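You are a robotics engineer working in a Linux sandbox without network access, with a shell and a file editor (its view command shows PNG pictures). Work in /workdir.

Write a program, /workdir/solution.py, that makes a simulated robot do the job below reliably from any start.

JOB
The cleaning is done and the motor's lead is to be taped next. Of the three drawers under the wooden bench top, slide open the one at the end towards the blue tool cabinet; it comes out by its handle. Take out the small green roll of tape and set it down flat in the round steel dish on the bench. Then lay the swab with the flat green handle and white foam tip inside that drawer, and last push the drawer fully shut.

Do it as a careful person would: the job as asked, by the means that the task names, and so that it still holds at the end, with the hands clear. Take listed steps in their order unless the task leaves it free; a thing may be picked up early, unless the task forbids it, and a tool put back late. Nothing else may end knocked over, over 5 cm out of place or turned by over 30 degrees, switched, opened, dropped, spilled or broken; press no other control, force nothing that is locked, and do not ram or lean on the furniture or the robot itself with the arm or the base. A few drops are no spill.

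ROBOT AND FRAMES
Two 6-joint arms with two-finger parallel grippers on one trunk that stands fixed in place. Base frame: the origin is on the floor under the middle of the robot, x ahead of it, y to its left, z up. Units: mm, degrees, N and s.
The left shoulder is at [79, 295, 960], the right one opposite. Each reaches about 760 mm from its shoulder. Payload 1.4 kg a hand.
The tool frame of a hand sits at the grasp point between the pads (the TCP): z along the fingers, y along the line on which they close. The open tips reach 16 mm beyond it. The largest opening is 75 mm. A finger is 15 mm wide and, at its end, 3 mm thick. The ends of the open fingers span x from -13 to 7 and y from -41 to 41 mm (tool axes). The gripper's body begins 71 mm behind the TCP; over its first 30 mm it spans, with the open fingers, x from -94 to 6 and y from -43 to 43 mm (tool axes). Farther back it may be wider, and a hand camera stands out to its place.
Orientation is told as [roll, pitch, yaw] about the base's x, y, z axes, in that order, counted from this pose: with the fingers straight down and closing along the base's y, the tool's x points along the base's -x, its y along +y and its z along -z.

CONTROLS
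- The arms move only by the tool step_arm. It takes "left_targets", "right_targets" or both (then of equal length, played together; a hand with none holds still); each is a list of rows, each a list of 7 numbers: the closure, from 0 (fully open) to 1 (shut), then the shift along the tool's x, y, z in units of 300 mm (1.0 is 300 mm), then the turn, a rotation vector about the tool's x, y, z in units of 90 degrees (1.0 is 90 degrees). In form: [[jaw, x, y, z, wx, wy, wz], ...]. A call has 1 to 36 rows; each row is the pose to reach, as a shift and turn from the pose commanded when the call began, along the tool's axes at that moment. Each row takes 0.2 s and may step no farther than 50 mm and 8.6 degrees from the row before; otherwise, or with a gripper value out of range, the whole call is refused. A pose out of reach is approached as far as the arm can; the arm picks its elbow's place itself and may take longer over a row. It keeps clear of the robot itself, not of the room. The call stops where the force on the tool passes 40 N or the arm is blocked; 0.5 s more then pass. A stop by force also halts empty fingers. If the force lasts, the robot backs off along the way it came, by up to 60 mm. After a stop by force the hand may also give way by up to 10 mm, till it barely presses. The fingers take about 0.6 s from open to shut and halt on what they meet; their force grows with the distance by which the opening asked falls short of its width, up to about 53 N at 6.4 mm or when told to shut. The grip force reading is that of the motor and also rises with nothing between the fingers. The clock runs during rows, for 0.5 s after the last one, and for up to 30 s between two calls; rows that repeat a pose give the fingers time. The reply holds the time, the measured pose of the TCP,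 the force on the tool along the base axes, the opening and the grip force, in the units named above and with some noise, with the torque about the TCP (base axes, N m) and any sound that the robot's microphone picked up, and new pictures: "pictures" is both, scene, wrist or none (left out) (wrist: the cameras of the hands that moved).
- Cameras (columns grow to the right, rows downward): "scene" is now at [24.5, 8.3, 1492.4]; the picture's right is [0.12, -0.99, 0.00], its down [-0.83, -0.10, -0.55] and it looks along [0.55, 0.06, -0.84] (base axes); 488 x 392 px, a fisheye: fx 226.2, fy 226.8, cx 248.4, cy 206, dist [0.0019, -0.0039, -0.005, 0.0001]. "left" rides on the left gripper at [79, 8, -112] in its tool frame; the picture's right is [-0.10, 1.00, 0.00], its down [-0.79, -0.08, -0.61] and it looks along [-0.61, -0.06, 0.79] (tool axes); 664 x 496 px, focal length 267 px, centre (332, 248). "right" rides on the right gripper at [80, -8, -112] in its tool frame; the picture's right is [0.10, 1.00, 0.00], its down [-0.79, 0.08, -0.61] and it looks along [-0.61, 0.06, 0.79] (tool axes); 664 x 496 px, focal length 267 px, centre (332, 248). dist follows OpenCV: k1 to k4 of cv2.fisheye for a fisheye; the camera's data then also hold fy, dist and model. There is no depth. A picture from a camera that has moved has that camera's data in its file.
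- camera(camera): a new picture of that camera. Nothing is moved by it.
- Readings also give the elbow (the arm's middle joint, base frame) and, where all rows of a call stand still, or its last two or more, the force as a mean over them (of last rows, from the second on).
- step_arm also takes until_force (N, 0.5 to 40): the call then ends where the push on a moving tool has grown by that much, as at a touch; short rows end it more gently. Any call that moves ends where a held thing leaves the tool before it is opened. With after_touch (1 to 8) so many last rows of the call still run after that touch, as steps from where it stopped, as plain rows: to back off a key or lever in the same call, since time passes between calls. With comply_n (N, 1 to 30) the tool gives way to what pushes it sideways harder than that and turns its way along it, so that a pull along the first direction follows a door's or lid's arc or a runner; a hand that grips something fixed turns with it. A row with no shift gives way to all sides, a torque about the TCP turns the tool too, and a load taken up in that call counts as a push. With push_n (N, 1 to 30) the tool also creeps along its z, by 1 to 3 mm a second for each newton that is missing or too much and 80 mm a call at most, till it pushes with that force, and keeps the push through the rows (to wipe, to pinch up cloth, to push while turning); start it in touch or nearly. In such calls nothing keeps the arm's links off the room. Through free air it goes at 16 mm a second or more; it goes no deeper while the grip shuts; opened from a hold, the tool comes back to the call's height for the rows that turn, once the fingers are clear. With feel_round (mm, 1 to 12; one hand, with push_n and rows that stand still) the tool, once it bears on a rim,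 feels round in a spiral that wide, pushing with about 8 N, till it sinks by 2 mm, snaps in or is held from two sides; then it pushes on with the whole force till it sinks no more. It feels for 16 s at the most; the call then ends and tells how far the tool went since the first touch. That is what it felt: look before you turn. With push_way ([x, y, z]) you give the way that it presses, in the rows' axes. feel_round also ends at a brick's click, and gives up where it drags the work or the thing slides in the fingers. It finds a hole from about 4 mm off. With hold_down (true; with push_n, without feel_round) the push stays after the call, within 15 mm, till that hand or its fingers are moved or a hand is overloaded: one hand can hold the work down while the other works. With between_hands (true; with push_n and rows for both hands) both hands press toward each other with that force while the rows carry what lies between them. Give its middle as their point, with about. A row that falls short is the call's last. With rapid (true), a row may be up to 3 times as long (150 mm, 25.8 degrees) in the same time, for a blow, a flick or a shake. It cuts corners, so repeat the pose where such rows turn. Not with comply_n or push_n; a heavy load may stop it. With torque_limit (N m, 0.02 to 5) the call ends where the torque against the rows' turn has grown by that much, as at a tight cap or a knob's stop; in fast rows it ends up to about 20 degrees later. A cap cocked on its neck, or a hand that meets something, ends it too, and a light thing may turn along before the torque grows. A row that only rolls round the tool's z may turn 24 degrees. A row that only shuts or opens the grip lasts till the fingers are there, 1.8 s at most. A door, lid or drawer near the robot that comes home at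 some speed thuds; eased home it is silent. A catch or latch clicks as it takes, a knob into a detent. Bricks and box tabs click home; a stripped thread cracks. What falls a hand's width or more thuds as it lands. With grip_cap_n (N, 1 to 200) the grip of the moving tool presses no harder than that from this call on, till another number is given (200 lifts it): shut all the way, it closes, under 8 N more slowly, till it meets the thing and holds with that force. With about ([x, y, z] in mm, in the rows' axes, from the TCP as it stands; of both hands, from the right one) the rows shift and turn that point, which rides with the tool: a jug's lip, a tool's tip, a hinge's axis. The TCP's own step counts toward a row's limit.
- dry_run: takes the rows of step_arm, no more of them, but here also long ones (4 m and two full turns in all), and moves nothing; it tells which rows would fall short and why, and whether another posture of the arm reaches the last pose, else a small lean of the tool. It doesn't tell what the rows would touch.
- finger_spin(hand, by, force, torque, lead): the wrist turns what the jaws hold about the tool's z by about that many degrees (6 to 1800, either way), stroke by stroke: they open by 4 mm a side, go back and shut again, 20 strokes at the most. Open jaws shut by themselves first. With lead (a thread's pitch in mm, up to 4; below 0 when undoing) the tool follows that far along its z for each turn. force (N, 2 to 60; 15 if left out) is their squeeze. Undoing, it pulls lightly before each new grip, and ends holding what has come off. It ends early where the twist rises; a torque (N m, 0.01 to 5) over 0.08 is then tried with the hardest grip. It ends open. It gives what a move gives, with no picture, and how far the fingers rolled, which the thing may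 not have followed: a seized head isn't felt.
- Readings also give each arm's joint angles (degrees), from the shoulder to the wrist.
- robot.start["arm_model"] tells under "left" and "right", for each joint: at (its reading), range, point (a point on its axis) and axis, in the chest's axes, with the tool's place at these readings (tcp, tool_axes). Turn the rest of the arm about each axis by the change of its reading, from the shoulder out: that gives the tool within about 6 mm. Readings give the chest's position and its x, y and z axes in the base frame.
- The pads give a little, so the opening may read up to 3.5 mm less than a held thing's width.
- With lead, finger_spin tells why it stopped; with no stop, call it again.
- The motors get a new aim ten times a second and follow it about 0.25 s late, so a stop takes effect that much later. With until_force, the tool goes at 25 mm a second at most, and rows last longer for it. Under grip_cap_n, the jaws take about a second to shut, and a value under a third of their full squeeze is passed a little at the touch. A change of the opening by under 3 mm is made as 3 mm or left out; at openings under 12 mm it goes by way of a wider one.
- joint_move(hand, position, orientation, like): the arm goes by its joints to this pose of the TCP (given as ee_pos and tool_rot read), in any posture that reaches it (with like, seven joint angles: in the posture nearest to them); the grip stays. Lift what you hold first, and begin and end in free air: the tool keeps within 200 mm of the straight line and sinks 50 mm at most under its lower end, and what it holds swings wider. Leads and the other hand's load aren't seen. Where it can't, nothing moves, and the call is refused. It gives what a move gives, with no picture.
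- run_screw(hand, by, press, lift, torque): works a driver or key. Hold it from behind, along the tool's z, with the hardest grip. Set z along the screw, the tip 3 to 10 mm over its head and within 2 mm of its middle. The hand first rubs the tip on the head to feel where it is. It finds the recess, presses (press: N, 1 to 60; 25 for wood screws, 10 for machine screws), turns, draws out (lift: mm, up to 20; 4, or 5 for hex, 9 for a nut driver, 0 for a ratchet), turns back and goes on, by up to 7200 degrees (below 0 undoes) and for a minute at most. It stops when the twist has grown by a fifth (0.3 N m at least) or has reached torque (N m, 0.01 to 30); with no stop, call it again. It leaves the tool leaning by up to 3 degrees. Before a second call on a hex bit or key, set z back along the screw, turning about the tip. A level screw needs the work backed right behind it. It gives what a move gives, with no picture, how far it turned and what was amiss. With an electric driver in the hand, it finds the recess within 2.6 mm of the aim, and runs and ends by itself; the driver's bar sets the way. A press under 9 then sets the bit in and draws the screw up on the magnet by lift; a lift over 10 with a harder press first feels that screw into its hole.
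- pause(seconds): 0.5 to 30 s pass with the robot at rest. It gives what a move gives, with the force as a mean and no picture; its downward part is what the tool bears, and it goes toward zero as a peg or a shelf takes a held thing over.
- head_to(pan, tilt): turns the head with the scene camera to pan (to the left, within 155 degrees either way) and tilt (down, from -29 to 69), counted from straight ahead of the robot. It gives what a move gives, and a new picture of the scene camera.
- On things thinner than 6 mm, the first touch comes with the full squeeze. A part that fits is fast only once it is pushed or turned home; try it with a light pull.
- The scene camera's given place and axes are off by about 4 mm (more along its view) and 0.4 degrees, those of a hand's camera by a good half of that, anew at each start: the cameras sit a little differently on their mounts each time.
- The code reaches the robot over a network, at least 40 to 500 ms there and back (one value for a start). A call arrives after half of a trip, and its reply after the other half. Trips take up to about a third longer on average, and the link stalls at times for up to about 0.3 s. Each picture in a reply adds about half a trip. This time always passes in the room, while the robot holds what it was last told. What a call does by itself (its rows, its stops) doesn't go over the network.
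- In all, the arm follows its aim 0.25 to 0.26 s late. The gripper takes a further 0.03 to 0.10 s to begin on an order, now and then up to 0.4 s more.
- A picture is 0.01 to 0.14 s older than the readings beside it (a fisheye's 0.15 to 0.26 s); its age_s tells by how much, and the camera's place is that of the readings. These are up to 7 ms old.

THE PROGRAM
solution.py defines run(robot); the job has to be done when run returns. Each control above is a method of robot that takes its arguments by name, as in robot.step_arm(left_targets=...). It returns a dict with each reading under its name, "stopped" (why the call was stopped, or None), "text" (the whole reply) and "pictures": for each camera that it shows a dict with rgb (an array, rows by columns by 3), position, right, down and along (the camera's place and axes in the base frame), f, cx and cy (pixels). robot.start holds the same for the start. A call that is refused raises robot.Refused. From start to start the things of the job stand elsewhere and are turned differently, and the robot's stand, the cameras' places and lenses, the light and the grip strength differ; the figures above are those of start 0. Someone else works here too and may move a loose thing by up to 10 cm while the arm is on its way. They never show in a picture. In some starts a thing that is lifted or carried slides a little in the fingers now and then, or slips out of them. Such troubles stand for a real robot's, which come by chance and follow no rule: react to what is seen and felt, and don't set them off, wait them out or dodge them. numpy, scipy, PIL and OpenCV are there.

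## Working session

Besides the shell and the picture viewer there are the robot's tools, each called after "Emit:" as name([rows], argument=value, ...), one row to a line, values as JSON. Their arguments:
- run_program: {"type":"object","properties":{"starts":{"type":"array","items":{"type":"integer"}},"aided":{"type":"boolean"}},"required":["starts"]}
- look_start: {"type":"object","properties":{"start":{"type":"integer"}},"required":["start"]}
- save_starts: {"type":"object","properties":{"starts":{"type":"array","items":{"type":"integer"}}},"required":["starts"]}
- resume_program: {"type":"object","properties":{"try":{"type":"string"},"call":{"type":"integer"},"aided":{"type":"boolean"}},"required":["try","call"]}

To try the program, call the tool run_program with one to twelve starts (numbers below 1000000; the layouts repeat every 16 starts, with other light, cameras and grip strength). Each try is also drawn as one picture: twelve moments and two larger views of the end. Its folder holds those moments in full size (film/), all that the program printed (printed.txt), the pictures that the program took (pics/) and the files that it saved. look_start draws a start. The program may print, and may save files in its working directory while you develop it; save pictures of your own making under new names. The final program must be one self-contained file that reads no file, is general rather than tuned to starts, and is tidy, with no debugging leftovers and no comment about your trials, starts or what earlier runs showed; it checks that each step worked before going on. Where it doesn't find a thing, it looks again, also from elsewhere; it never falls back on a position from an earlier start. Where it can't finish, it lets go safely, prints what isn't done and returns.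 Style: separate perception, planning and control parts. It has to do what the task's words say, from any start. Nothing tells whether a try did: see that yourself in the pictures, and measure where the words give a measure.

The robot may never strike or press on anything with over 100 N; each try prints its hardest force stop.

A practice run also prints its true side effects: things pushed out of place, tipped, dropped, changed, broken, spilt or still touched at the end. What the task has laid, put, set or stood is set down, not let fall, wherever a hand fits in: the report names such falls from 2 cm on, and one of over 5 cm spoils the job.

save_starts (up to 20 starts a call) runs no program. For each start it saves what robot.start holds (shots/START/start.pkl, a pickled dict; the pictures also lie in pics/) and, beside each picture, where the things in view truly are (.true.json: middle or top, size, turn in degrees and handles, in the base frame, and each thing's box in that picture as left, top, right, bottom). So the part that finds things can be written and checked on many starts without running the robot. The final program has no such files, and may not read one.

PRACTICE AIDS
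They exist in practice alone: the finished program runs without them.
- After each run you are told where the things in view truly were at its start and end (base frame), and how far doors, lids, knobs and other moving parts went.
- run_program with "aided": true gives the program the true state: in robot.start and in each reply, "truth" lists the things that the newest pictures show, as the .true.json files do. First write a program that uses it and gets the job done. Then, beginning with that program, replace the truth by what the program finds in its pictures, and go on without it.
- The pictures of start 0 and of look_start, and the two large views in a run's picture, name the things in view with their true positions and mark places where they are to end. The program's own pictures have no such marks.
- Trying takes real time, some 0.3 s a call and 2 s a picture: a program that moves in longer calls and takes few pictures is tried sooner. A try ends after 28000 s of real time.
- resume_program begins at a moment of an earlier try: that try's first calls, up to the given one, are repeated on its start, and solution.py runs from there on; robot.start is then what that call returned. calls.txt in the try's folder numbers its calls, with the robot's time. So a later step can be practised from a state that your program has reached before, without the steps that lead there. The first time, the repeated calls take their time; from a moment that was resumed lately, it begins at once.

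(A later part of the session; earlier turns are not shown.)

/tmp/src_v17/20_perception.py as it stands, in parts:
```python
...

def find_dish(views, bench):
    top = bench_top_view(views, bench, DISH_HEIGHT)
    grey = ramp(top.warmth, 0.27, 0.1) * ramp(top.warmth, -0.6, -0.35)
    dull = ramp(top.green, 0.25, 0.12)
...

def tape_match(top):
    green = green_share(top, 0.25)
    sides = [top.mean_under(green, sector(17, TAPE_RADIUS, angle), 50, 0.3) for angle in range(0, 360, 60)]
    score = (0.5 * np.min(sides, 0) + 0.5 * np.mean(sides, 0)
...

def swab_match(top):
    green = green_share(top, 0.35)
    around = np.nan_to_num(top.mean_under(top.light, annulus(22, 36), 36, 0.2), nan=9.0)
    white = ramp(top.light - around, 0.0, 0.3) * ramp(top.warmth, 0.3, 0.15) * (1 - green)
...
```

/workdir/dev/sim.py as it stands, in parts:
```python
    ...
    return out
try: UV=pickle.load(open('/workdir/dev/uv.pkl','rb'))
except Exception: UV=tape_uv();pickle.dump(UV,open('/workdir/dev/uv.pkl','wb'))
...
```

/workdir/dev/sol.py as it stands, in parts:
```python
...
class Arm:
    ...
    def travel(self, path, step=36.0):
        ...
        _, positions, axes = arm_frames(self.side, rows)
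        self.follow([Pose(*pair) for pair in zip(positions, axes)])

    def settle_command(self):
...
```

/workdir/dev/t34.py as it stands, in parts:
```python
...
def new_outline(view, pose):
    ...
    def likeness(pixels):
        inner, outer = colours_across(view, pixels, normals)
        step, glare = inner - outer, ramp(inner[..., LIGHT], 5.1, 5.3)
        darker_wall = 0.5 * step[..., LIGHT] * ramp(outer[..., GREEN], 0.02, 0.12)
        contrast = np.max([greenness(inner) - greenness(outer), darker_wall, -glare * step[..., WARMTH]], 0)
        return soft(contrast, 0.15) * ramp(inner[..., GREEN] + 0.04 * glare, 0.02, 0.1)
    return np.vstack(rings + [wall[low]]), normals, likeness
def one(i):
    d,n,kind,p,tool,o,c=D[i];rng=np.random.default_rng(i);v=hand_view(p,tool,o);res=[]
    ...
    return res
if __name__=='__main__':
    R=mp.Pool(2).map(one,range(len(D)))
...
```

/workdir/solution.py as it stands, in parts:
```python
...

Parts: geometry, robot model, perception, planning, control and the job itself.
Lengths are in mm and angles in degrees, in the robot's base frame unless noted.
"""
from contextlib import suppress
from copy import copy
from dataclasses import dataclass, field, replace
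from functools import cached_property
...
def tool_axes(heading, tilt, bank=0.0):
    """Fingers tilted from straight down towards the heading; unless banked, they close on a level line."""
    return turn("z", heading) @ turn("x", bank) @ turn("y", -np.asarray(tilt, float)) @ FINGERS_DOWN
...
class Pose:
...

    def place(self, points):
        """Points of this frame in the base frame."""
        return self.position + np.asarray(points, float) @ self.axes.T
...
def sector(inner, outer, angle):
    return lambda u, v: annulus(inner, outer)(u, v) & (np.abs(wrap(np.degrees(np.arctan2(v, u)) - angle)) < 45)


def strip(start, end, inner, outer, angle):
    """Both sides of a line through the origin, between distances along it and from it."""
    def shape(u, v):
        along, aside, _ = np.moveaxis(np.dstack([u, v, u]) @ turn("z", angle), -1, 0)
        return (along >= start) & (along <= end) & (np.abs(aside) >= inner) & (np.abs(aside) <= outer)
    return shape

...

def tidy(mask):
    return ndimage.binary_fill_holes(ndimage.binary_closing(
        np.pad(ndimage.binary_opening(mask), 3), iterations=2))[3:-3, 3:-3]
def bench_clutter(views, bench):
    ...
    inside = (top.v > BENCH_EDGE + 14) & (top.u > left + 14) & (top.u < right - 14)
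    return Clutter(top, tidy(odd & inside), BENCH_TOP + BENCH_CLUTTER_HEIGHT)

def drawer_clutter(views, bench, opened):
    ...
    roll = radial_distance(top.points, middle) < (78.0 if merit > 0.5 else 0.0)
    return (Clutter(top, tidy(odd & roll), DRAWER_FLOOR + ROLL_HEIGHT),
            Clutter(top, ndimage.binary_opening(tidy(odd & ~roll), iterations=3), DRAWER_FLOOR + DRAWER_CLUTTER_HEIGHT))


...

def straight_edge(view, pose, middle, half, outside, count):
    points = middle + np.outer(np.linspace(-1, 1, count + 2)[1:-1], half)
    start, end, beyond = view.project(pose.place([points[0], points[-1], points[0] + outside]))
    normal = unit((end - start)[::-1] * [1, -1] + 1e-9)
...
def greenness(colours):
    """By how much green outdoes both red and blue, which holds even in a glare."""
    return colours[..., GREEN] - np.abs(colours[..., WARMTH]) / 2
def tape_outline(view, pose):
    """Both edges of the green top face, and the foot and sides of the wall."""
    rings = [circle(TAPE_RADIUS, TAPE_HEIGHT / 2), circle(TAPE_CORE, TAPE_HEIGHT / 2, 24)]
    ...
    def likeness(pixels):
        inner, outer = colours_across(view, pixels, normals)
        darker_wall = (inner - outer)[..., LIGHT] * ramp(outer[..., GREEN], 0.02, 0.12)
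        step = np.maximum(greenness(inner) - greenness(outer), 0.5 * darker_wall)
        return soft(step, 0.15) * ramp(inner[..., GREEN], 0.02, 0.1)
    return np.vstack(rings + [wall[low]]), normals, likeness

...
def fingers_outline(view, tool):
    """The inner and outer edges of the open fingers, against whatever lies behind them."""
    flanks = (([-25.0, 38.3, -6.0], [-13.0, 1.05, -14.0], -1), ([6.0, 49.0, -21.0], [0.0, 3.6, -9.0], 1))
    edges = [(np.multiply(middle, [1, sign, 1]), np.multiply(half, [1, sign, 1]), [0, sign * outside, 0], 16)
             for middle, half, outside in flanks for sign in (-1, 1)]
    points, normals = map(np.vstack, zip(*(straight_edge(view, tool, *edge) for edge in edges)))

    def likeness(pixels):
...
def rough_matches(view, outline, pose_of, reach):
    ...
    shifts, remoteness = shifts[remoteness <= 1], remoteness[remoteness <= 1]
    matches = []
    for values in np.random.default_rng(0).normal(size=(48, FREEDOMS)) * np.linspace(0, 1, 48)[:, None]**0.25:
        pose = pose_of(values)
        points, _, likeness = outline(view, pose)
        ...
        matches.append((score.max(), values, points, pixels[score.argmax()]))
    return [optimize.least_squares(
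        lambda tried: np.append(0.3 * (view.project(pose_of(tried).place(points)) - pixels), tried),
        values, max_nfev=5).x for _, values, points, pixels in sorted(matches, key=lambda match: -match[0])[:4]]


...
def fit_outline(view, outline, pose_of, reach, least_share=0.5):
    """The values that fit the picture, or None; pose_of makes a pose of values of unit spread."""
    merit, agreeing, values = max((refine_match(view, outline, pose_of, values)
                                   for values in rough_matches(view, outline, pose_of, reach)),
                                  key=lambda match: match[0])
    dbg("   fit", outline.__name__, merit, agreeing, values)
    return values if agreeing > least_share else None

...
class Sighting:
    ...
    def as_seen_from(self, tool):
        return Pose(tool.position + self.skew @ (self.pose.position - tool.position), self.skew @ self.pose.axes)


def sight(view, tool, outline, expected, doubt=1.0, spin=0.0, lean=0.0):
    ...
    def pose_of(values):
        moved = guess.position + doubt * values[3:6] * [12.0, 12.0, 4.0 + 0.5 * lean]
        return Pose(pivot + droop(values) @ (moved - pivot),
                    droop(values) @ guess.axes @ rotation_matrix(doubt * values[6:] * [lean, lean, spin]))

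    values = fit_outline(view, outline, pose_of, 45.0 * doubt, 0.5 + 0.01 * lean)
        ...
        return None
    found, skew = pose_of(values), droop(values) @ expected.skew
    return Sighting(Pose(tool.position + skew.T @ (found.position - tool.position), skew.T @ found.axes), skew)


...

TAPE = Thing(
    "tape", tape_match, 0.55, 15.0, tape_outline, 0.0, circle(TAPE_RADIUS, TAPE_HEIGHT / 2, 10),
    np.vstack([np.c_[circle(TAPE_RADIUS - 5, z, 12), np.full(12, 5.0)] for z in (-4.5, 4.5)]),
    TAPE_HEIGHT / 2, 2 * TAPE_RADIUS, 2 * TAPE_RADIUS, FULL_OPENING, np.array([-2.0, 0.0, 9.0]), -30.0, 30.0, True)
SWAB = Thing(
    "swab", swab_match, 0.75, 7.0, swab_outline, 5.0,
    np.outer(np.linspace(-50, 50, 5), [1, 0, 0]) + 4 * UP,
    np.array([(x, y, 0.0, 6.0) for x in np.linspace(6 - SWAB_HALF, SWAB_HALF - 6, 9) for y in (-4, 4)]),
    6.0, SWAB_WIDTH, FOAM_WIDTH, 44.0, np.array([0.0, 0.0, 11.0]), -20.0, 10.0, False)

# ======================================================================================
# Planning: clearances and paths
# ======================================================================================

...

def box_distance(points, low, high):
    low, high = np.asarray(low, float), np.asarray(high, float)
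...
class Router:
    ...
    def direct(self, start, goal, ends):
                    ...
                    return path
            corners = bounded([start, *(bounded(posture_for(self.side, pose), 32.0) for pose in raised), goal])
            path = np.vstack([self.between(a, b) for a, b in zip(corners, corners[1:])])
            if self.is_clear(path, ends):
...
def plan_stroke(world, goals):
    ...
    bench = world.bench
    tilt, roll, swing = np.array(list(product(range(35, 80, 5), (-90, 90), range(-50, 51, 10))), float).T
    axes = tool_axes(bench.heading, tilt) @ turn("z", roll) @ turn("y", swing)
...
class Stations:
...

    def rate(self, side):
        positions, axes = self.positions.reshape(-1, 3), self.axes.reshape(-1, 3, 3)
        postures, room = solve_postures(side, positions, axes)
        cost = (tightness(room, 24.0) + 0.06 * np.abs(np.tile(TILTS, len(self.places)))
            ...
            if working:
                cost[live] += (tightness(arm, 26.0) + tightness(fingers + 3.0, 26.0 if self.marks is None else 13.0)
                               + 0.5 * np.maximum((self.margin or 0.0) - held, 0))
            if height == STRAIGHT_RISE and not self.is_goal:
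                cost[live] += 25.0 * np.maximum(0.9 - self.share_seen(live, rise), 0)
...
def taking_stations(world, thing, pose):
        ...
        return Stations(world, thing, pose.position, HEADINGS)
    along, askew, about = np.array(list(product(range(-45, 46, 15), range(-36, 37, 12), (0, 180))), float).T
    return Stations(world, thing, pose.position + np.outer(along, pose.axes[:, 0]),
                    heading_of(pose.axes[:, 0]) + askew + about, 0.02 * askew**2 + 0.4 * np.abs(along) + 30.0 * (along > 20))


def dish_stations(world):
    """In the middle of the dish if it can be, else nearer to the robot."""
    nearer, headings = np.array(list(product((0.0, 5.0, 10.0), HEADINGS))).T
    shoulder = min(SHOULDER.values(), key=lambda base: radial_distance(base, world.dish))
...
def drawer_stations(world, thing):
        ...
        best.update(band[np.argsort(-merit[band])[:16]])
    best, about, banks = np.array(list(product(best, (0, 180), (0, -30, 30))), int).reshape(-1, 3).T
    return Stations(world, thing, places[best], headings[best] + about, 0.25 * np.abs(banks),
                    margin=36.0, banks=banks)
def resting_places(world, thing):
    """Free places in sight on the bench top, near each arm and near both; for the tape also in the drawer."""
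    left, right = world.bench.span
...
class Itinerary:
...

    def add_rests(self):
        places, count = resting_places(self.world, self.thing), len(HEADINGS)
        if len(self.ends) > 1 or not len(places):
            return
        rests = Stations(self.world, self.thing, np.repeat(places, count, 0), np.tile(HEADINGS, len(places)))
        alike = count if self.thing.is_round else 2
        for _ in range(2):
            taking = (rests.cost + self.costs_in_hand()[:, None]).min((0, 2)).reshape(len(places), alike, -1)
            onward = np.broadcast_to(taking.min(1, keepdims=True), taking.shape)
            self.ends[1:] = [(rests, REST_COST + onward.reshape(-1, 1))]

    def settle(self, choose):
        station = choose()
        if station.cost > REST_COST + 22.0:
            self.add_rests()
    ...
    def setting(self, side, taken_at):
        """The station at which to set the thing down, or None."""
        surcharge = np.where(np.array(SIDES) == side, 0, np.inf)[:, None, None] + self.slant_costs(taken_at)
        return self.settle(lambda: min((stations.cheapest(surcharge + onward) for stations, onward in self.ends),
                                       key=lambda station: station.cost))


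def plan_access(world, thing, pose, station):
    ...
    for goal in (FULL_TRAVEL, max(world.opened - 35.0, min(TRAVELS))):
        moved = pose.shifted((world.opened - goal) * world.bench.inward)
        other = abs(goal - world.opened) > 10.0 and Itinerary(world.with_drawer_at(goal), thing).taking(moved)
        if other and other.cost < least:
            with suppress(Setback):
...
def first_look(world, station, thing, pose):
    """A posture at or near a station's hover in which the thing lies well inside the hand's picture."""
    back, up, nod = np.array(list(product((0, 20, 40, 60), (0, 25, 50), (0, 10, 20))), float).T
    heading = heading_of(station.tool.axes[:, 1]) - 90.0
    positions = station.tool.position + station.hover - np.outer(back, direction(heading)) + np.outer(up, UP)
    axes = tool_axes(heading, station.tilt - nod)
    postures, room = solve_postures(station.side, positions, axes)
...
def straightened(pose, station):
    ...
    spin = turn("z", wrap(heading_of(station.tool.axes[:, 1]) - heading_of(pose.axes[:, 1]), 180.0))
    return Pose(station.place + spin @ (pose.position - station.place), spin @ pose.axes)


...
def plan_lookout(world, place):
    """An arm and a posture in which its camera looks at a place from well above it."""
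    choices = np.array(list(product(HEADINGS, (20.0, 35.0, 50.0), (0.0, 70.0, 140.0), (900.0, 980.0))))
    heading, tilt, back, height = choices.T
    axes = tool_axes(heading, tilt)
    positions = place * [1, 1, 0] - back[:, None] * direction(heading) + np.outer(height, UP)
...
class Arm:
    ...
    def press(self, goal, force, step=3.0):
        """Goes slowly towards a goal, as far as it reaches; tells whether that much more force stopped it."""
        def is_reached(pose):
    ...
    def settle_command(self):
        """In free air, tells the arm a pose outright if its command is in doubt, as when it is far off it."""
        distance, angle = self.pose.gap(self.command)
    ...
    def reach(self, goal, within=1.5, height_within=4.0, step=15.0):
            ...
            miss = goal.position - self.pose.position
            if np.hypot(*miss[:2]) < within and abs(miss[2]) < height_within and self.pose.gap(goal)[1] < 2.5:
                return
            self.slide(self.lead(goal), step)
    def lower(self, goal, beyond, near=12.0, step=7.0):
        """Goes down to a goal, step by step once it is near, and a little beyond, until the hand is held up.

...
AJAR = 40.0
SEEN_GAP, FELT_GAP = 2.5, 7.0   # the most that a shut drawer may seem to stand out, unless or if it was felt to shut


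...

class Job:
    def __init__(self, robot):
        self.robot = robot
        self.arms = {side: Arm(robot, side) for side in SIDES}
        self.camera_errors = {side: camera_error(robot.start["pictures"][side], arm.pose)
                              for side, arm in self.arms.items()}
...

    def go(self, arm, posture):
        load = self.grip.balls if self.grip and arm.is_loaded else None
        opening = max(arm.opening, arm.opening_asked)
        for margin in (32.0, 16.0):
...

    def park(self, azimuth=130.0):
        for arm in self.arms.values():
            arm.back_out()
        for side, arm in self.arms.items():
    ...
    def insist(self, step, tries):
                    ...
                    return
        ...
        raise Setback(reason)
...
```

```bash
cd /workdir/dev; cat > /tmp/tidy1.py <<'EOF'
import sys; sys.path.insert(0,'/workdir/dev')
from ed import *
sub(B,'''Parts: geometry, robot model, perception, planning, control and the job itself.
Lengths''','''Parts: geometry, robot model, perception, planning, control and the job itself.
The head's camera finds the bench and the things roughly. Before each grip and each
setting down in the dish, the camera of that hand finds them exactly. Each step is
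checked by sight or by feel, and planned anew if it did not work out.

Lengths''')
sub(B,'''    """Fingers tilted from straight down towards the heading; unless banked, they close on a level line."""''',
 '''    """Fingers tilted from straight down towards the heading; unless banked, they close level."""''')
sub(P,'''    return lambda u, v: annulus(inner, outer)(u, v) & (np.abs(wrap(np.degrees(np.arctan2(v, u)) - angle)) < 45)
''','''    def shape(u, v):
        return annulus(inner, outer)(u, v) & (np.abs(wrap(np.degrees(np.arctan2(v, u)) - angle)) < 45)
    return shape
''')
sub(P,'''    return (Clutter(top, tidy(odd & roll), DRAWER_FLOOR + ROLL_HEIGHT),
            Clutter(top, ndimage.binary_opening(tidy(odd & ~roll), iterations=3), DRAWER_FLOOR + DRAWER_CLUTTER_HEIGHT))
''','''    tall = ndimage.binary_opening(filled(odd & ~roll), iterations=3)
    return (Clutter(top, filled(odd & roll), DRAWER_FLOOR + ROLL_HEIGHT),
            Clutter(top, tall, DRAWER_FLOOR + DRAWER_CLUTTER_HEIGHT))
''')
sub(P,'''def tidy(mask):
''','''def filled(mask):
    """A mask without specks, gaps and holes."""
''')
sub(P,'tidy(odd & inside)','filled(odd & inside)')
sub(P,'''    flanks = (([-25.0, 38.3, -6.0], [-13.0, 1.05, -14.0], -1), ([6.0, 49.0, -21.0], [0.0, 3.6, -9.0], 1))
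    edges = [(np.multiply(middle, [1, sign, 1]), np.multiply(half, [1, sign, 1]), [0, sign * outside, 0], 16)
             for middle, half, outside in flanks for sign in (-1, 1)]
    points, normals = map(np.vstack, zip(*(straight_edge(view, tool, *edge) for edge in edges)))
''','''    flanks = np.array([([-25.0, 38.3, -6.0], [-13.0, 1.05, -14.0], [0.0, -1.0, 0.0]),
                       ([6.0, 49.0, -21.0], [0.0, 3.6, -9.0], [0.0, 1.0, 0.0])])
    edges = [flank * [1, sign, 1] for flank in flanks for sign in (-1, 1)]
    points, normals = map(np.vstack, zip(*(straight_edge(view, tool, *edge, 16) for edge in edges)))
''')
sub(P,'''def straight_edge(view, pose, middle, half, outside, count):
''','''def straight_edge(view, pose, middle, half, outside, count):
    """Points on an edge that is told by its middle, half of its run and a step to its outside."""
''')
sub(P,'''    matches = []
    for values in np.random.default_rng(0).normal(size=(48, FREEDOMS)) * np.linspace(0, 1, 48)[:, None]**0.25:
''','''    matches, spreads = [], np.linspace(0, 1, 48)[:, None]**0.25
    for values in spreads * np.random.default_rng(0).normal(size=(len(spreads), FREEDOMS)):
''')
sub(P,'''    return [optimize.least_squares(
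        lambda tried: np.append(0.3 * (view.project(pose_of(tried).place(points)) - pixels), tried),
        values, max_nfev=5).x for _, values, points, pixels in sorted(matches, key=lambda match: -match[0])[:4]]
''','''
    def misses(tried, points, pixels):
        return np.append(0.3 * (view.project(pose_of(tried).place(points)) - pixels), tried)

    return [optimize.least_squares(misses, values, args=(points, pixels), max_nfev=5).x
            for _, values, points, pixels in sorted(matches, key=lambda match: -match[0])[:4]]
''')
sub(P,'''        return Pose(tool.position + self.skew @ (self.pose.position - tool.position), self.skew @ self.pose.axes)
''','''        return self.pose.turned(self.skew, tool.position)
''')
sub(B,'''    def place(self, points):
''','''    def turned(self, rotation, pivot):
        return Pose(pivot + rotation @ (self.position - pivot), rotation @ self.axes)

    def place(self, points):
''')
sub(P,'''        moved = guess.position + doubt * values[3:6] * [12.0, 12.0, 4.0 + 0.5 * lean]
        return Pose(pivot + droop(values) @ (moved - pivot),
                    droop(values) @ guess.axes @ rotation_matrix(doubt * values[6:] * [lean, lean, spin]))
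''','''        lying = Pose(guess.position + doubt * values[3:6] * [12.0, 12.0, 4.0 + 0.5 * lean],
                     guess.axes @ rotation_matrix(doubt * values[6:] * [lean, lean, spin]))
        return lying.turned(droop(values), pivot)
''')
sub(P,'''    found, skew = pose_of(values), droop(values) @ expected.skew
    return Sighting(Pose(tool.position + skew.T @ (found.position - tool.position), skew.T @ found.axes), skew)
''','''    skew = droop(values) @ expected.skew
    return Sighting(pose_of(values).turned(skew.T, tool.position), skew)
''')
s=open(P).read(); i=s.index('TAPE = Thing(')
open(P,'w').write(s[:i]+'''TAPE = Thing(
    name="tape", match=tape_match, least_match=0.55, seen_at=15.0, outline=tape_outline, spin=0.0,
    marks=circle(TAPE_RADIUS, TAPE_HEIGHT / 2, 10),
    balls=np.vstack([np.c_[circle(TAPE_RADIUS - 5, z, 12), np.full(12, 5.0)] for z in (-4.5, 4.5)]),
    rest=TAPE_HEIGHT / 2, width=2 * TAPE_RADIUS, widest=2 * TAPE_RADIUS, opening=FULL_OPENING,
    gripped_at=np.array([-2.0, 0.0, 9.0]), least_tilt=-30.0, most_slant=30.0, is_round=True)
SWAB = Thing(
    name="swab", match=swab_match, least_match=0.75, seen_at=7.0, outline=swab_outline, spin=5.0,
    marks=np.outer(np.linspace(-50, 50, 5), [1, 0, 0]) + 4 * UP,
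    balls=np.array(list(product(np.linspace(6 - SWAB_HALF, SWAB_HALF - 6, 9), (-4, 4), [0], [6.0]))),
    rest=6.0, width=SWAB_WIDTH, widest=FOAM_WIDTH, opening=44.0,
    gripped_at=np.array([0.0, 0.0, 11.0]), least_tilt=-20.0, most_slant=10.0, is_round=False)
''')
sub(N,'''            corners = bounded([start, *(bounded(posture_for(self.side, pose), 32.0) for pose in raised), goal])
''','''            stops = [bounded(posture_for(self.side, pose), 32.0) for pose in raised]
            corners = bounded([start, *stops, goal])
''')
sub(N,'''                cost[live] += (tightness(arm, 26.0) + tightness(fingers + 3.0, 26.0 if self.marks is None else 13.0)
''','''                cost[live] += (tightness(arm, 26.0)
                               + tightness(fingers + 3.0, 26.0 if self.marks is None else 13.0)
''')
sub(N,'''    along, askew, about = np.array(list(product(range(-45, 46, 15), range(-36, 37, 12), (0, 180))), float).T
    return Stations(world, thing, pose.position + np.outer(along, pose.axes[:, 0]),
                    heading_of(pose.axes[:, 0]) + askew + about, 0.02 * askew**2 + 0.4 * np.abs(along) + 30.0 * (along > 20))
''','''    along, askew, about = combinations(range(-45, 46, 15), range(-36, 37, 12), (0, 180))
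    costs = 0.02 * askew**2 + 0.4 * np.abs(along) + 30.0 * (along > 20)
    return Stations(world, thing, pose.position + np.outer(along, pose.axes[:, 0]),
                    heading_of(pose.axes[:, 0]) + askew + about, costs)
''')
sub(N,'''def box_distance(points, low, high):''','''def combinations(*choices):
    """All combinations of some choices, as one array for each of these."""
    return np.array(list(product(*choices)), float).T


def box_distance(points, low, high):''')
sub(N,'np.array(list(product(range(35, 80, 5), (-90, 90), range(-50, 51, 10))), float).T','combinations(range(35, 80, 5), (-90, 90), range(-50, 51, 10))')
sub(N,'np.array(list(product((0.0, 5.0, 10.0), HEADINGS))).T','combinations((0, 5, 10), HEADINGS)')
sub(N,'np.array(list(product((0, 20, 40, 60), (0, 25, 50), (0, 10, 20))), float).T','combinations((0, 20, 40, 60), (0, 25, 50), (0, 10, 20))')
sub(N,'''    choices = np.array(list(product(HEADINGS, (20.0, 35.0, 50.0), (0.0, 70.0, 140.0), (900.0, 980.0))))
    heading, tilt, back, height = choices.T
''','''    heading, tilt, back, height = combinations(HEADINGS, (20, 35, 50), (0, 70, 140), (900, 980))
''')
sub(N,'''    best, about, banks = np.array(list(product(best, (0, 180), (0, -30, 30))), int).reshape(-1, 3).T
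''','''    if not best:
        raise Setback(f"the drawer has no room for the {thing.name}")
    best, about, banks = combinations(best, (0, 180), (0, -30, 30)).astype(int)
''')
sub(N,'''    """Free places in sight on the bench top, near each arm and near both; for the tape also in the drawer."""''',
 '''    """Free places near each arm and near both: on the bench top, for the tape also in the drawer."""''')
sub(N,'''        rests = Stations(self.world, self.thing, np.repeat(places, count, 0), np.tile(HEADINGS, len(places)))
''','''        headings = np.tile(HEADINGS, len(places))
        rests = Stations(self.world, self.thing, np.repeat(places, count, 0), headings)
''')
sub(N,'''            taking = (rests.cost + self.costs_in_hand()[:, None]).min((0, 2)).reshape(len(places), alike, -1)
''','''            taking = (rests.cost + self.costs_in_hand()[:, None]).min((0, 2))
            taking = taking.reshape(len(places), alike, -1)
''')
sub(N,'''    def add_rests(self):
''','''    def add_rests(self):
        """Lets a leg also end at a rest, at the cost of taking the thing on from there."""
''')
sub(N,'''    def settle(self, choose):
''','''    def settle(self, choose):
        """The chosen station or None; rests are weighed only where going straight is costly."""
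''')
sub(N,'''        surcharge = np.where(np.array(SIDES) == side, 0, np.inf)[:, None, None] + self.slant_costs(taken_at)
        return self.settle(lambda: min((stations.cheapest(surcharge + onward) for stations, onward in self.ends),
                                       key=lambda station: station.cost))
''','''        other_arm = np.where(np.array(SIDES) == side, 0, np.inf)
        surcharge = other_arm[:, None, None] + self.slant_costs(taken_at)
        return self.settle(lambda: min(
            (stations.cheapest(surcharge + onward) for stations, onward in self.ends),
            key=lambda station: station.cost))
''')
sub(N,'''        moved = pose.shifted((world.opened - goal) * world.bench.inward)
        other = abs(goal - world.opened) > 10.0 and Itinerary(world.with_drawer_at(goal), thing).taking(moved)
''','''        if abs(goal - world.opened) <= 10.0:
            continue
        moved = pose.shifted((world.opened - goal) * world.bench.inward)
        other = Itinerary(world.with_drawer_at(goal), thing).taking(moved)
''')
sub(N,'''    positions = station.tool.position + station.hover - np.outer(back, direction(heading)) + np.outer(up, UP)
''','''    hover = station.tool.position + station.hover
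    positions = hover - np.outer(back, direction(heading)) + np.outer(up, UP)
''')
sub(N,'''    return Pose(station.place + spin @ (pose.position - station.place), spin @ pose.axes)
''','''    return pose.turned(spin, station.place)
''')
sub(N,'''    def rate(self, side):
''','''    def rate(self, side):
        """For one arm, the cost of each tool pose and the least height above it that is clear."""
''')
sub(C,'''"""Goes slowly towards a goal, as far as it reaches; tells whether that much more force stopped it."""''','''"""Goes slowly towards a goal, as far as it reaches; tells whether the force stopped it."""''')
sub(C,'''"""In free air, tells the arm a pose outright if its command is in doubt, as when it is far off it."""''','''"""In free air, tells the arm a pose outright if its command is in doubt or far off."""''')
sub(C,'''            if np.hypot(*miss[:2]) < within and abs(miss[2]) < height_within and self.pose.gap(goal)[1] < 2.5:
''','''            is_aligned = self.pose.gap(goal)[1] < 2.5
            if is_aligned and np.hypot(*miss[:2]) < within and abs(miss[2]) < height_within:
''')
sub(C,'''"""Goes down to a goal, step by step once it is near, and a little beyond, until the hand is held up.''','''"""Goes down to a goal and a little beyond, in steps once it is near, until it is held up.''')
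sub(J,'''SEEN_GAP, FELT_GAP = 2.5, 7.0   # the most that a shut drawer may seem to stand out, unless or if it was felt to shut
''','''SEEN_GAP = 2.5      # the most that a shut drawer may seem to stand out
FELT_GAP = 7.0      # the same if it was also felt to shut
''')
sub(J,'''                self.decoys = [pose.position for pose in find_likenesses(TAPE, views, self.bench, strictness=0.6)]
''','''                likenesses = find_likenesses(TAPE, views, self.bench, strictness=0.6)
                self.decoys = [pose.position for pose in likenesses]
''')
sub(J,'''            found += find_thing(thing, view, self.bench, self.opened, self.decoys if thing is TAPE else [self.dish])
''','''            decoys = self.decoys if thing is TAPE else [self.dish]
            found += find_thing(thing, view, self.bench, self.opened, decoys)
''')
sub(J,'''"""Takes the drawer by its handle to the stroke's goal and lets go; tells whether it was felt to shut.''','''"""Slides the drawer by its handle to the stroke's goal; tells whether it was felt to shut.''')
sub(J,'''        hold = lying.relative_to(Pose(station.place - station.tool.axes @ (offset * [1, 0, 1]), station.tool.axes))
''','''        tool = Pose(station.place - station.tool.axes @ (offset * [1, 0, 1]), station.tool.axes)
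''')
sub(J,"self.grip = Grip(thing, hold, replace(station, place=lying.position),","self.grip = Grip(thing, lying.relative_to(tool), replace(station, place=lying.position),")
sub(J,'''        arm.reach(within_reach(arm.side, aim.shifted(STRAIGHT_RISE * UP), 10.0), within=4.0, height_within=8.0)
''','''        above = within_reach(arm.side, aim.shifted(STRAIGHT_RISE * UP), 10.0)
        arm.reach(above, within=4.0, height_within=8.0)
''')
sub(J,'''        dish = seen and seen.pose
        for parks in (False, True):
            if parks and not dish:
                self.park()
            dish = dish or find_dish([self.head_view(self.head_picture(heading_of(self.dish), 50))], self.bench)
        if dish is None:
''','''        def from_head():
            return find_dish([self.head_view(self.head_picture(heading_of(self.dish), 50))], self.bench)

        dish = seen.pose if seen else from_head()
        if dish is None:
            self.park()
            dish = from_head()
        if dish is None:
''')
sub(J,"def follow_dish(self, arm, seen):","def follow_dish(self, seen):")
sub(J,"self.follow_dish(arm, seen)","self.follow_dish(seen)")
sub(J,'''            return setting_pose(station, TAPE, self.grip.hold, seen.pose.position - self.dish, seen.skew, slack)
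''','''            shift = seen.pose.position - self.dish
            return setting_pose(station, TAPE, self.grip.hold, shift, seen.skew, slack)
''')
sub(J,'''        self.robot = robot
        self.arms''','''        self.robot = robot
        self.troubles = (Setback, robot.Refused, ValueError)    # the last: no data to fit or choose from
        self.arms''')
sub(J,'''            except (Setback, self.robot.Refused) as setback:
                reason = str(setback)
''','''            except self.troubles as trouble:
                reason = str(trouble)
''')
s=open(J).read(); open(J,'w').write(s.replace('suppress(Setback, self.robot.Refused)','suppress(*self.troubles)'))
sub(J,'''class Job:
''','''class Job:
    """What is known of the room, and the steps of the job."""

''')
sub(J,'''    def go(self, arm, posture):
''','''    def go(self, arm, posture):
        """Moves an arm to a posture on a clear way, with what it holds."""
''')
sub(J,'''    def park(self, azimuth=130.0):
''','''    def park(self, azimuth=130.0):
        """Draws both arms in and aside, out of the head's view."""
''')
sub(J,'''    def grip_handle(self, stroke):
''','''    def grip_handle(self, stroke):
        """Sights the handle, feels its way onto it and grips it."""
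''')
sub(J,'''    def drag(self, arm, goal):
''','''    def drag(self, arm, goal):
        """Takes the gripped drawer along, checking that it follows."""
''')
sub(J,'''    def sight_thing(self, arm, thing, expected, doubt):
''','''    def sight_thing(self, arm, thing, expected, doubt):
        """A close look at a thing, which may lie flat or lean on something."""
''')
EOF
python3 /tmp/tidy1.py; cat > final.py <<'EOF'
"""builds the final solution.py (no dbg lines) at the given path"""
import glob,re,sys
parts=[re.sub(r'(?m)^\s*dbg\(.*\)\n','',open(f).read()).strip('\n') for f in sorted(glob.glob('/workdir/src/*.py'))]
text='\n\n\n'.join(parts)+'\n'
assert 'dbg' not in text
open(sys.argv[1],'w').write(text)
EOF
sed -i 's/\^\\s\*dbg/^ *dbg/' final.py; python3 final.py /tmp/final.py; grep -nE '^.{106,}$' /tmp/final.py; wc /tmp/final.py
```

```text
635:    sides = [top.mean_under(green, sector(17, TAPE_RADIUS, angle), 50, 0.3) for angle in range(0, 360, 60)]
695:        sideways = np.where(beyond > self.top_view.step, np.hypot(np.maximum(nearest, 0), beyond), nearest)
728:    """What is darker than the drawer's floor or of another colour; a blue roll of masking tape is low."""
1390:    """How much of the marks a hand's camera sees past the drawer's walls, between angles to the fingers."""
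1637:    """A stroke after which a thing in the drawer is clearly easier to take than at the station, or None."""
1695:    lowest = (Pose(np.zeros(3), axes).place(hold.place(thing.balls[:, :3]))[:, 2] - thing.balls[:, 3]).min()
1811:        return [Pose(*pair) for pair in zip(*self.command.towards(goal, np.arange(1, count + 1) / count))]
2010:        return {**picture, "position": picture["position"] - arm.pose.axes @ self.camera_errors[arm.side]}
2125:            if felt_shut:       # the fingers open under a light push, so that they do not draw it out again
2141:            arm.slide(arm.lead(goal.shifted((np.clip(left, -110, 110) - left) * self.bench.inward)), 15.0)
2146:        """Presses on slowly, and harder each time; tells whether the drawer stands firm, about at home."""
2200:                self.lost_at = [np.append(self.arms[self.grip.station.side].pose.position[:2], BENCH_TOP)]
2331:        """Sets the tape down in the dish, unless that has moved; tells whether it is seen to lie there."""
  2373  12666 113561 /tmp/final.py
```

```bash
cd /workdir/dev; cat > /tmp/tidy2.py <<'EOF'
import sys; sys.path.insert(0,'/workdir/dev')
from ed import *
sub(P,'''    sides = [top.mean_under(green, sector(17, TAPE_RADIUS, angle), 50, 0.3) for angle in range(0, 360, 60)]
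''','''    sides = [top.mean_under(green, sector(17, TAPE_RADIUS, angle), 50, 0.3)
             for angle in range(0, 360, 60)]
''')
sub(P,'''def tape_match(top):
''','''def tape_match(top):
    """The merit and pose of the best green ring."""
''')
sub(P,'''def swab_match(top):
''','''def swab_match(top):
    """The merit and pose of the best green strip with a white end."""
''')
sub(P,'''def find_dish(views, bench):
''','''def find_dish(views, bench):
    """The pose of a grey disc of the dish's size with wood all round it, or None."""
''')
sub(P,'''        sideways = np.where(beyond > self.top_view.step, np.hypot(np.maximum(nearest, 0), beyond), nearest)
''','''        outside = beyond > self.top_view.step
        sideways = np.where(outside, np.hypot(np.maximum(nearest, 0), beyond), nearest)
''')
sub(P,'''"""What is darker than the drawer's floor or of another colour; a blue roll of masking tape is low."""''','''"""What is darker than the drawer's floor or of another colour; a blue roll of tape is low."""''')
sub(N,'''"""How much of the marks a hand's camera sees past the drawer's walls, between angles to the fingers."""''','''"""How much of the marks a hand's camera sees, past the drawer's walls and between two angles."""''')
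sub(N,'''"""A stroke after which a thing in the drawer is clearly easier to take than at the station, or None."""''','''"""A stroke after which a thing in the drawer is clearly easier to take than now, or None."""''')
sub(N,'''    lowest = (Pose(np.zeros(3), axes).place(hold.place(thing.balls[:, :3]))[:, 2] - thing.balls[:, 3]).min()
''','''    lowest = (hold.place(thing.balls[:, :3]) @ axes[2] - thing.balls[:, 3]).min()
''')
sub(C,'''        return [Pose(*pair) for pair in zip(*self.command.towards(goal, np.arange(1, count + 1) / count))]
''','''        return list(map(Pose, *self.command.towards(goal, np.arange(1, count + 1) / count)))
''')
sub(C,'''        self.follow([Pose(*pair) for pair in zip(positions, axes)])
''','''        self.follow(list(map(Pose, positions, axes)))
''')
sub(J,'''        return {**picture, "position": picture["position"] - arm.pose.axes @ self.camera_errors[arm.side]}
''','''        error = arm.pose.axes @ self.camera_errors[arm.side]
        return {**picture, "position": picture["position"] - error}
''')
sub(J,'''# the fingers open under a light push, so that they do not draw it out again''','''# a light push keeps the opening fingers from drawing it out again''')
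sub(J,'''            arm.slide(arm.lead(goal.shifted((np.clip(left, -110, 110) - left) * self.bench.inward)), 15.0)
''','''            stop = goal.shifted((np.clip(left, -110, 110) - left) * self.bench.inward)
            arm.slide(arm.lead(stop), 15.0)
''')
sub(J,'''"""Presses on slowly, and harder each time; tells whether the drawer stands firm, about at home."""''','''"""Presses on slowly, harder each time; tells whether the drawer stands firm, about at home."""''')
sub(J,'''                self.lost_at = [np.append(self.arms[self.grip.station.side].pose.position[:2], BENCH_TOP)]
''','''                hand = self.arms[self.grip.station.side].pose
                self.lost_at = [np.append(hand.position[:2], BENCH_TOP)]
''')
sub(J,'''"""Sets the tape down in the dish, unless that has moved; tells whether it is seen to lie there."""''','''"""Sets the tape in the dish, unless that has moved; tells whether it is seen to lie there."""''')
EOF
python3 /tmp/tidy2.py; python3 final.py /tmp/final.py; grep -nE '^.{106,}$' /tmp/final.py
cat > lint.py <<'EOF'
import ast,sys,re,collections
src=open(sys.argv[1]).read();t=ast.parse(src)
uses=collections.Counter(n.id for n in ast.walk(t) if isinstance(n,ast.Name) and isinstance(n.ctx,ast.Load))
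attrs=collections.Counter(n.attr for n in ast.walk(t) if isinstance(n,ast.Attribute) and isinstance(n.ctx,ast.Load))
import builtins
top=set()
for n in t.body:
    if isinstance(n,(ast.FunctionDef,ast.ClassDef)): names=[n.name]
    elif isinstance(n,ast.Assign): names=[x.id for tg in n.targets for x in ast.walk(tg) if isinstance(x,ast.Name)]
    elif isinstance(n,(ast.Import,ast.ImportFrom)): names=[a.asname or a.name for a in n.names]
    else: names=[]
    for x in names:
        if x in top: print('twice',x)
        top.add(x)
        if not uses[x]: print('unused',x)
    if isinstance(n,ast.ClassDef):
        for m in n.body:
            nm=m.name if isinstance(m,ast.FunctionDef) else m.target.id if isinstance(m,ast.AnnAssign) else None
            if nm and not nm.startswith('__') and not attrs[nm]: print('unused member',n.name,nm)
for n in ast.walk(t):
    if isinstance(n,ast.Attribute) and isinstance(n.ctx,ast.Store) and not attrs[n.attr]: print('unused attr',n.attr)
for f in ast.walk(t):
    if isinstance(f,ast.FunctionDef):
        ld={n.id for n in ast.walk(f) if isinstance(n,ast.Name) and isinstance(n.ctx,ast.Load)}
        st={n.id for n in ast.walk(f) if isinstance(n,ast.Name) and isinstance(n.ctx,ast.Store)}|{a.arg for a in f.args.args}
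        for x in st-ld-{'_','self'}: print('unused local',f.name,x)
        for x in st&top: print('shadows',f.name,x)
allst={n.id for n in ast.walk(t) if isinstance(n,ast.Name) and isinstance(n.ctx,ast.Store)}|{a.arg for a in ast.walk(t) if isinstance(a,ast.arg)}|{n.name for n in ast.walk(t) if isinstance(n,(ast.FunctionDef,ast.ExceptHandler))}
print('undefined',[x for x in uses if x not in top|allst and not hasattr(builtins,x)])
print('blank runs',len(re.findall(r'\n\n\n\n',src)),'trailing',len(re.findall(r' \n',src)))
EOF
python3 lint.py /tmp/final.py
cat > again.py <<'EOF'
"""replays logged replies through a build and compares the calls"""
import sys,pickle,importlib.util,numpy as np,multiprocessing as mp
spec=importlib.util.spec_from_file_location('fin',sys.argv[1]);M=importlib.util.module_from_spec(spec);sys.modules['fin']=M;spec.loader.exec_module(M)
class Diverged(BaseException): pass
class Fake:
    class Refused(Exception): pass
    def __init__(s,L): s.L=L;s.start=L[0][2];s.i=0;s.worst=0
    def __getattr__(s,name):
        def call(**kw):
            s.i+=1
            if s.i>=len(s.L): raise Diverged('past the end')
            t,k,r=s.L[s.i];k={a:b for a,b in k.items() if a!='n'}
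            if t!=name or set(k)!=set(kw): raise Diverged(f'#{s.i} {t} {name}')
            for a in k:
                if isinstance(k[a],str): continue
                if np.shape(k[a])!=np.shape(kw[a]): raise Diverged(f'#{s.i} shape {a}')
                s.worst=max(s.worst,np.abs(np.subtract(k[a],kw[a],dtype=float)).max())
                if s.worst>0.01: raise Diverged(f'#{s.i} {a} {s.worst}')
            return r
        return call
def one(d):
    f=Fake(pickle.load(open(f'/workdir/runs/{d}/log.pkl','rb')))
    try: M.run(f);out='same'
    except Diverged as e: out=f'diverged {e}'
    print(d,out,f.i,len(f.L)-1,f.worst,flush=True)
if __name__=='__main__': mp.Pool(2).map(one,sys.argv[2:],1)
EOF
time OMP_NUM_THREADS=1 python3 again.py /tmp/final.py 024_start119 024_start159 024_start144 024_start133
```

```text
unused run
unused local fit_outline merit
undefined []
blank runs 0 trailing 0
024_start119 diverged #136 shape left_targets 136 249 0.007237516780147701
024_start159 diverged #136 shape right_targets 136 180 0.001184713811812222
024_start133 diverged #61 shape right_targets 61 126 0.006676771743058352
Done: the tape is in the dish, and the swab is in the shut drawer.
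024_start144 same 137 137 2.392368276260548e-06
real	2m38.160s
user	4m18.386s
sys	0m21.690s
```

```bash
cd /workdir/dev; cat /tmp/src_v17/*.py | grep -v '^ *dbg(' > /tmp/old.py; time OMP_NUM_THREADS=1 python3 again.py /tmp/old.py 024_start119 024_start159 024_start133 024_start134
```

```text
Done: the tape is in the dish, and the swab is in the shut drawer.
024_start119 same 249 249 0
Done: the tape is in the dish, and the swab is in the shut drawer.
024_start159 same 180 180 0
Done: the tape is in the dish, and the swab is in the shut drawer.
024_start134 same 134 134 0
Done: the tape is in the dish, and the swab is in the shut drawer.
024_start133 same 126 126 0
real	3m18.058s
user	5m47.659s
sys	0m25.379s
```

```bash
cd /workdir/dev; cp /tmp/final.py /tmp/var.py; python3 - <<'EOF'
from ed import sub
V='/tmp/var.py'
sub(V,'''        return lying.turned(droop(values), pivot)
''','''        return Pose(pivot + droop(values) @ (lying.position - pivot),
                    droop(values) @ guess.axes @ rotation_matrix(doubt * values[6:] * [lean, lean, spin]))
''')
sub(V,"(hold.place(thing.balls[:, :3]) @ axes[2] - thing.balls[:, 3])","(Pose(np.zeros(3), axes).place(hold.place(thing.balls[:, :3]))[:, 2] - thing.balls[:, 3])")
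EOF
time OMP_NUM_THREADS=1 python3 again.py /tmp/var.py 024_start119 024_start159 024_start133 024_start134
```

```text
Done: the tape is in the dish, and the swab is in the shut drawer.
024_start119 same 249 249 0
Done: the tape is in the dish, and the swab is in the shut drawer.
024_start159 same 180 180 0
Done: the tape is in the dish, and the swab is in the shut drawer.
024_start134 same 134 134 0
Done: the tape is in the dish, and the swab is in the shut drawer.
024_start133 same 126 126 0
real	3m11.054s
user	5m33.658s
sys	0m23.219s
```

```bash
cd /workdir/dev; python3 - <<'EOF'
from ed import *
sub(P,'''        darker_wall = (inner - outer)[..., LIGHT] * ramp(outer[..., GREEN], 0.02, 0.12)
        step = np.maximum(greenness(inner) - greenness(outer), 0.5 * darker_wall)
        return soft(step, 0.15) * ramp(inner[..., GREEN], 0.02, 0.1)
''','''        step, glare = inner - outer, ramp(inner[..., LIGHT], 5.1, 5.3)
        darker_wall = 0.5 * step[..., LIGHT] * ramp(outer[..., GREEN], 0.02, 0.12)
        bluer_sheen = -glare * step[..., WARMTH]
        contrast = np.max([greenness(inner) - greenness(outer), darker_wall, bluer_sheen], 0)
        return soft(contrast, 0.15) * ramp(inner[..., GREEN] + 0.04 * glare, 0.02, 0.1)
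''')
sub(P,'''"""By how much green outdoes both red and blue, which holds even in a glare."""''','''"""By how much green outdoes both red and blue."""''')
sub(P,'''"""Both edges of the green top face, and the foot and sides of the wall."""''','''"""Both edges of the green top face, which pales in a glare, and the foot and sides of the wall."""''')
sub(P,'''    merit, agreeing, values = max((refine_match(view, outline, pose_of, values)
                                   for values in rough_matches(view, outline, pose_of, reach)),
                                  key=lambda match: match[0])
    dbg("   fit", outline.__name__, merit, agreeing, values)
''','''    matches = [refine_match(view, outline, pose_of, values)
               for values in rough_matches(view, outline, pose_of, reach)]
    _, agreeing, values = max(matches, key=lambda match: match[0])
    dbg("   fit", outline.__name__, _, agreeing, values)
''')
EOF
./build.sh; python3 final.py /workdir/solution.py; python3 lint.py /workdir/solution.py; grep -nE '^.{106,}$' /workdir/solution.py; grep -nE "open\(|print\(|truth|pickle" /workdir/solution.py; cp -r ../src /tmp/src_v18; OMP_NUM_THREADS=1 python3 again.py /workdir/solution.py 024_start144 024_start138
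```

```text
unused run
undefined []
blank runs 0 trailing 0
2167:        """Pulls the drawer out. Head and hand differ about its place; the truth lies between them."""
2383:    print(outcome)
024_start138 diverged #58 left_targets 0.023227528791800896 58 130 0.023227528791800896
Done: the tape is in the dish, and the swab is in the shut drawer.
024_start144 same 137 137 2.392368276260548e-06
```

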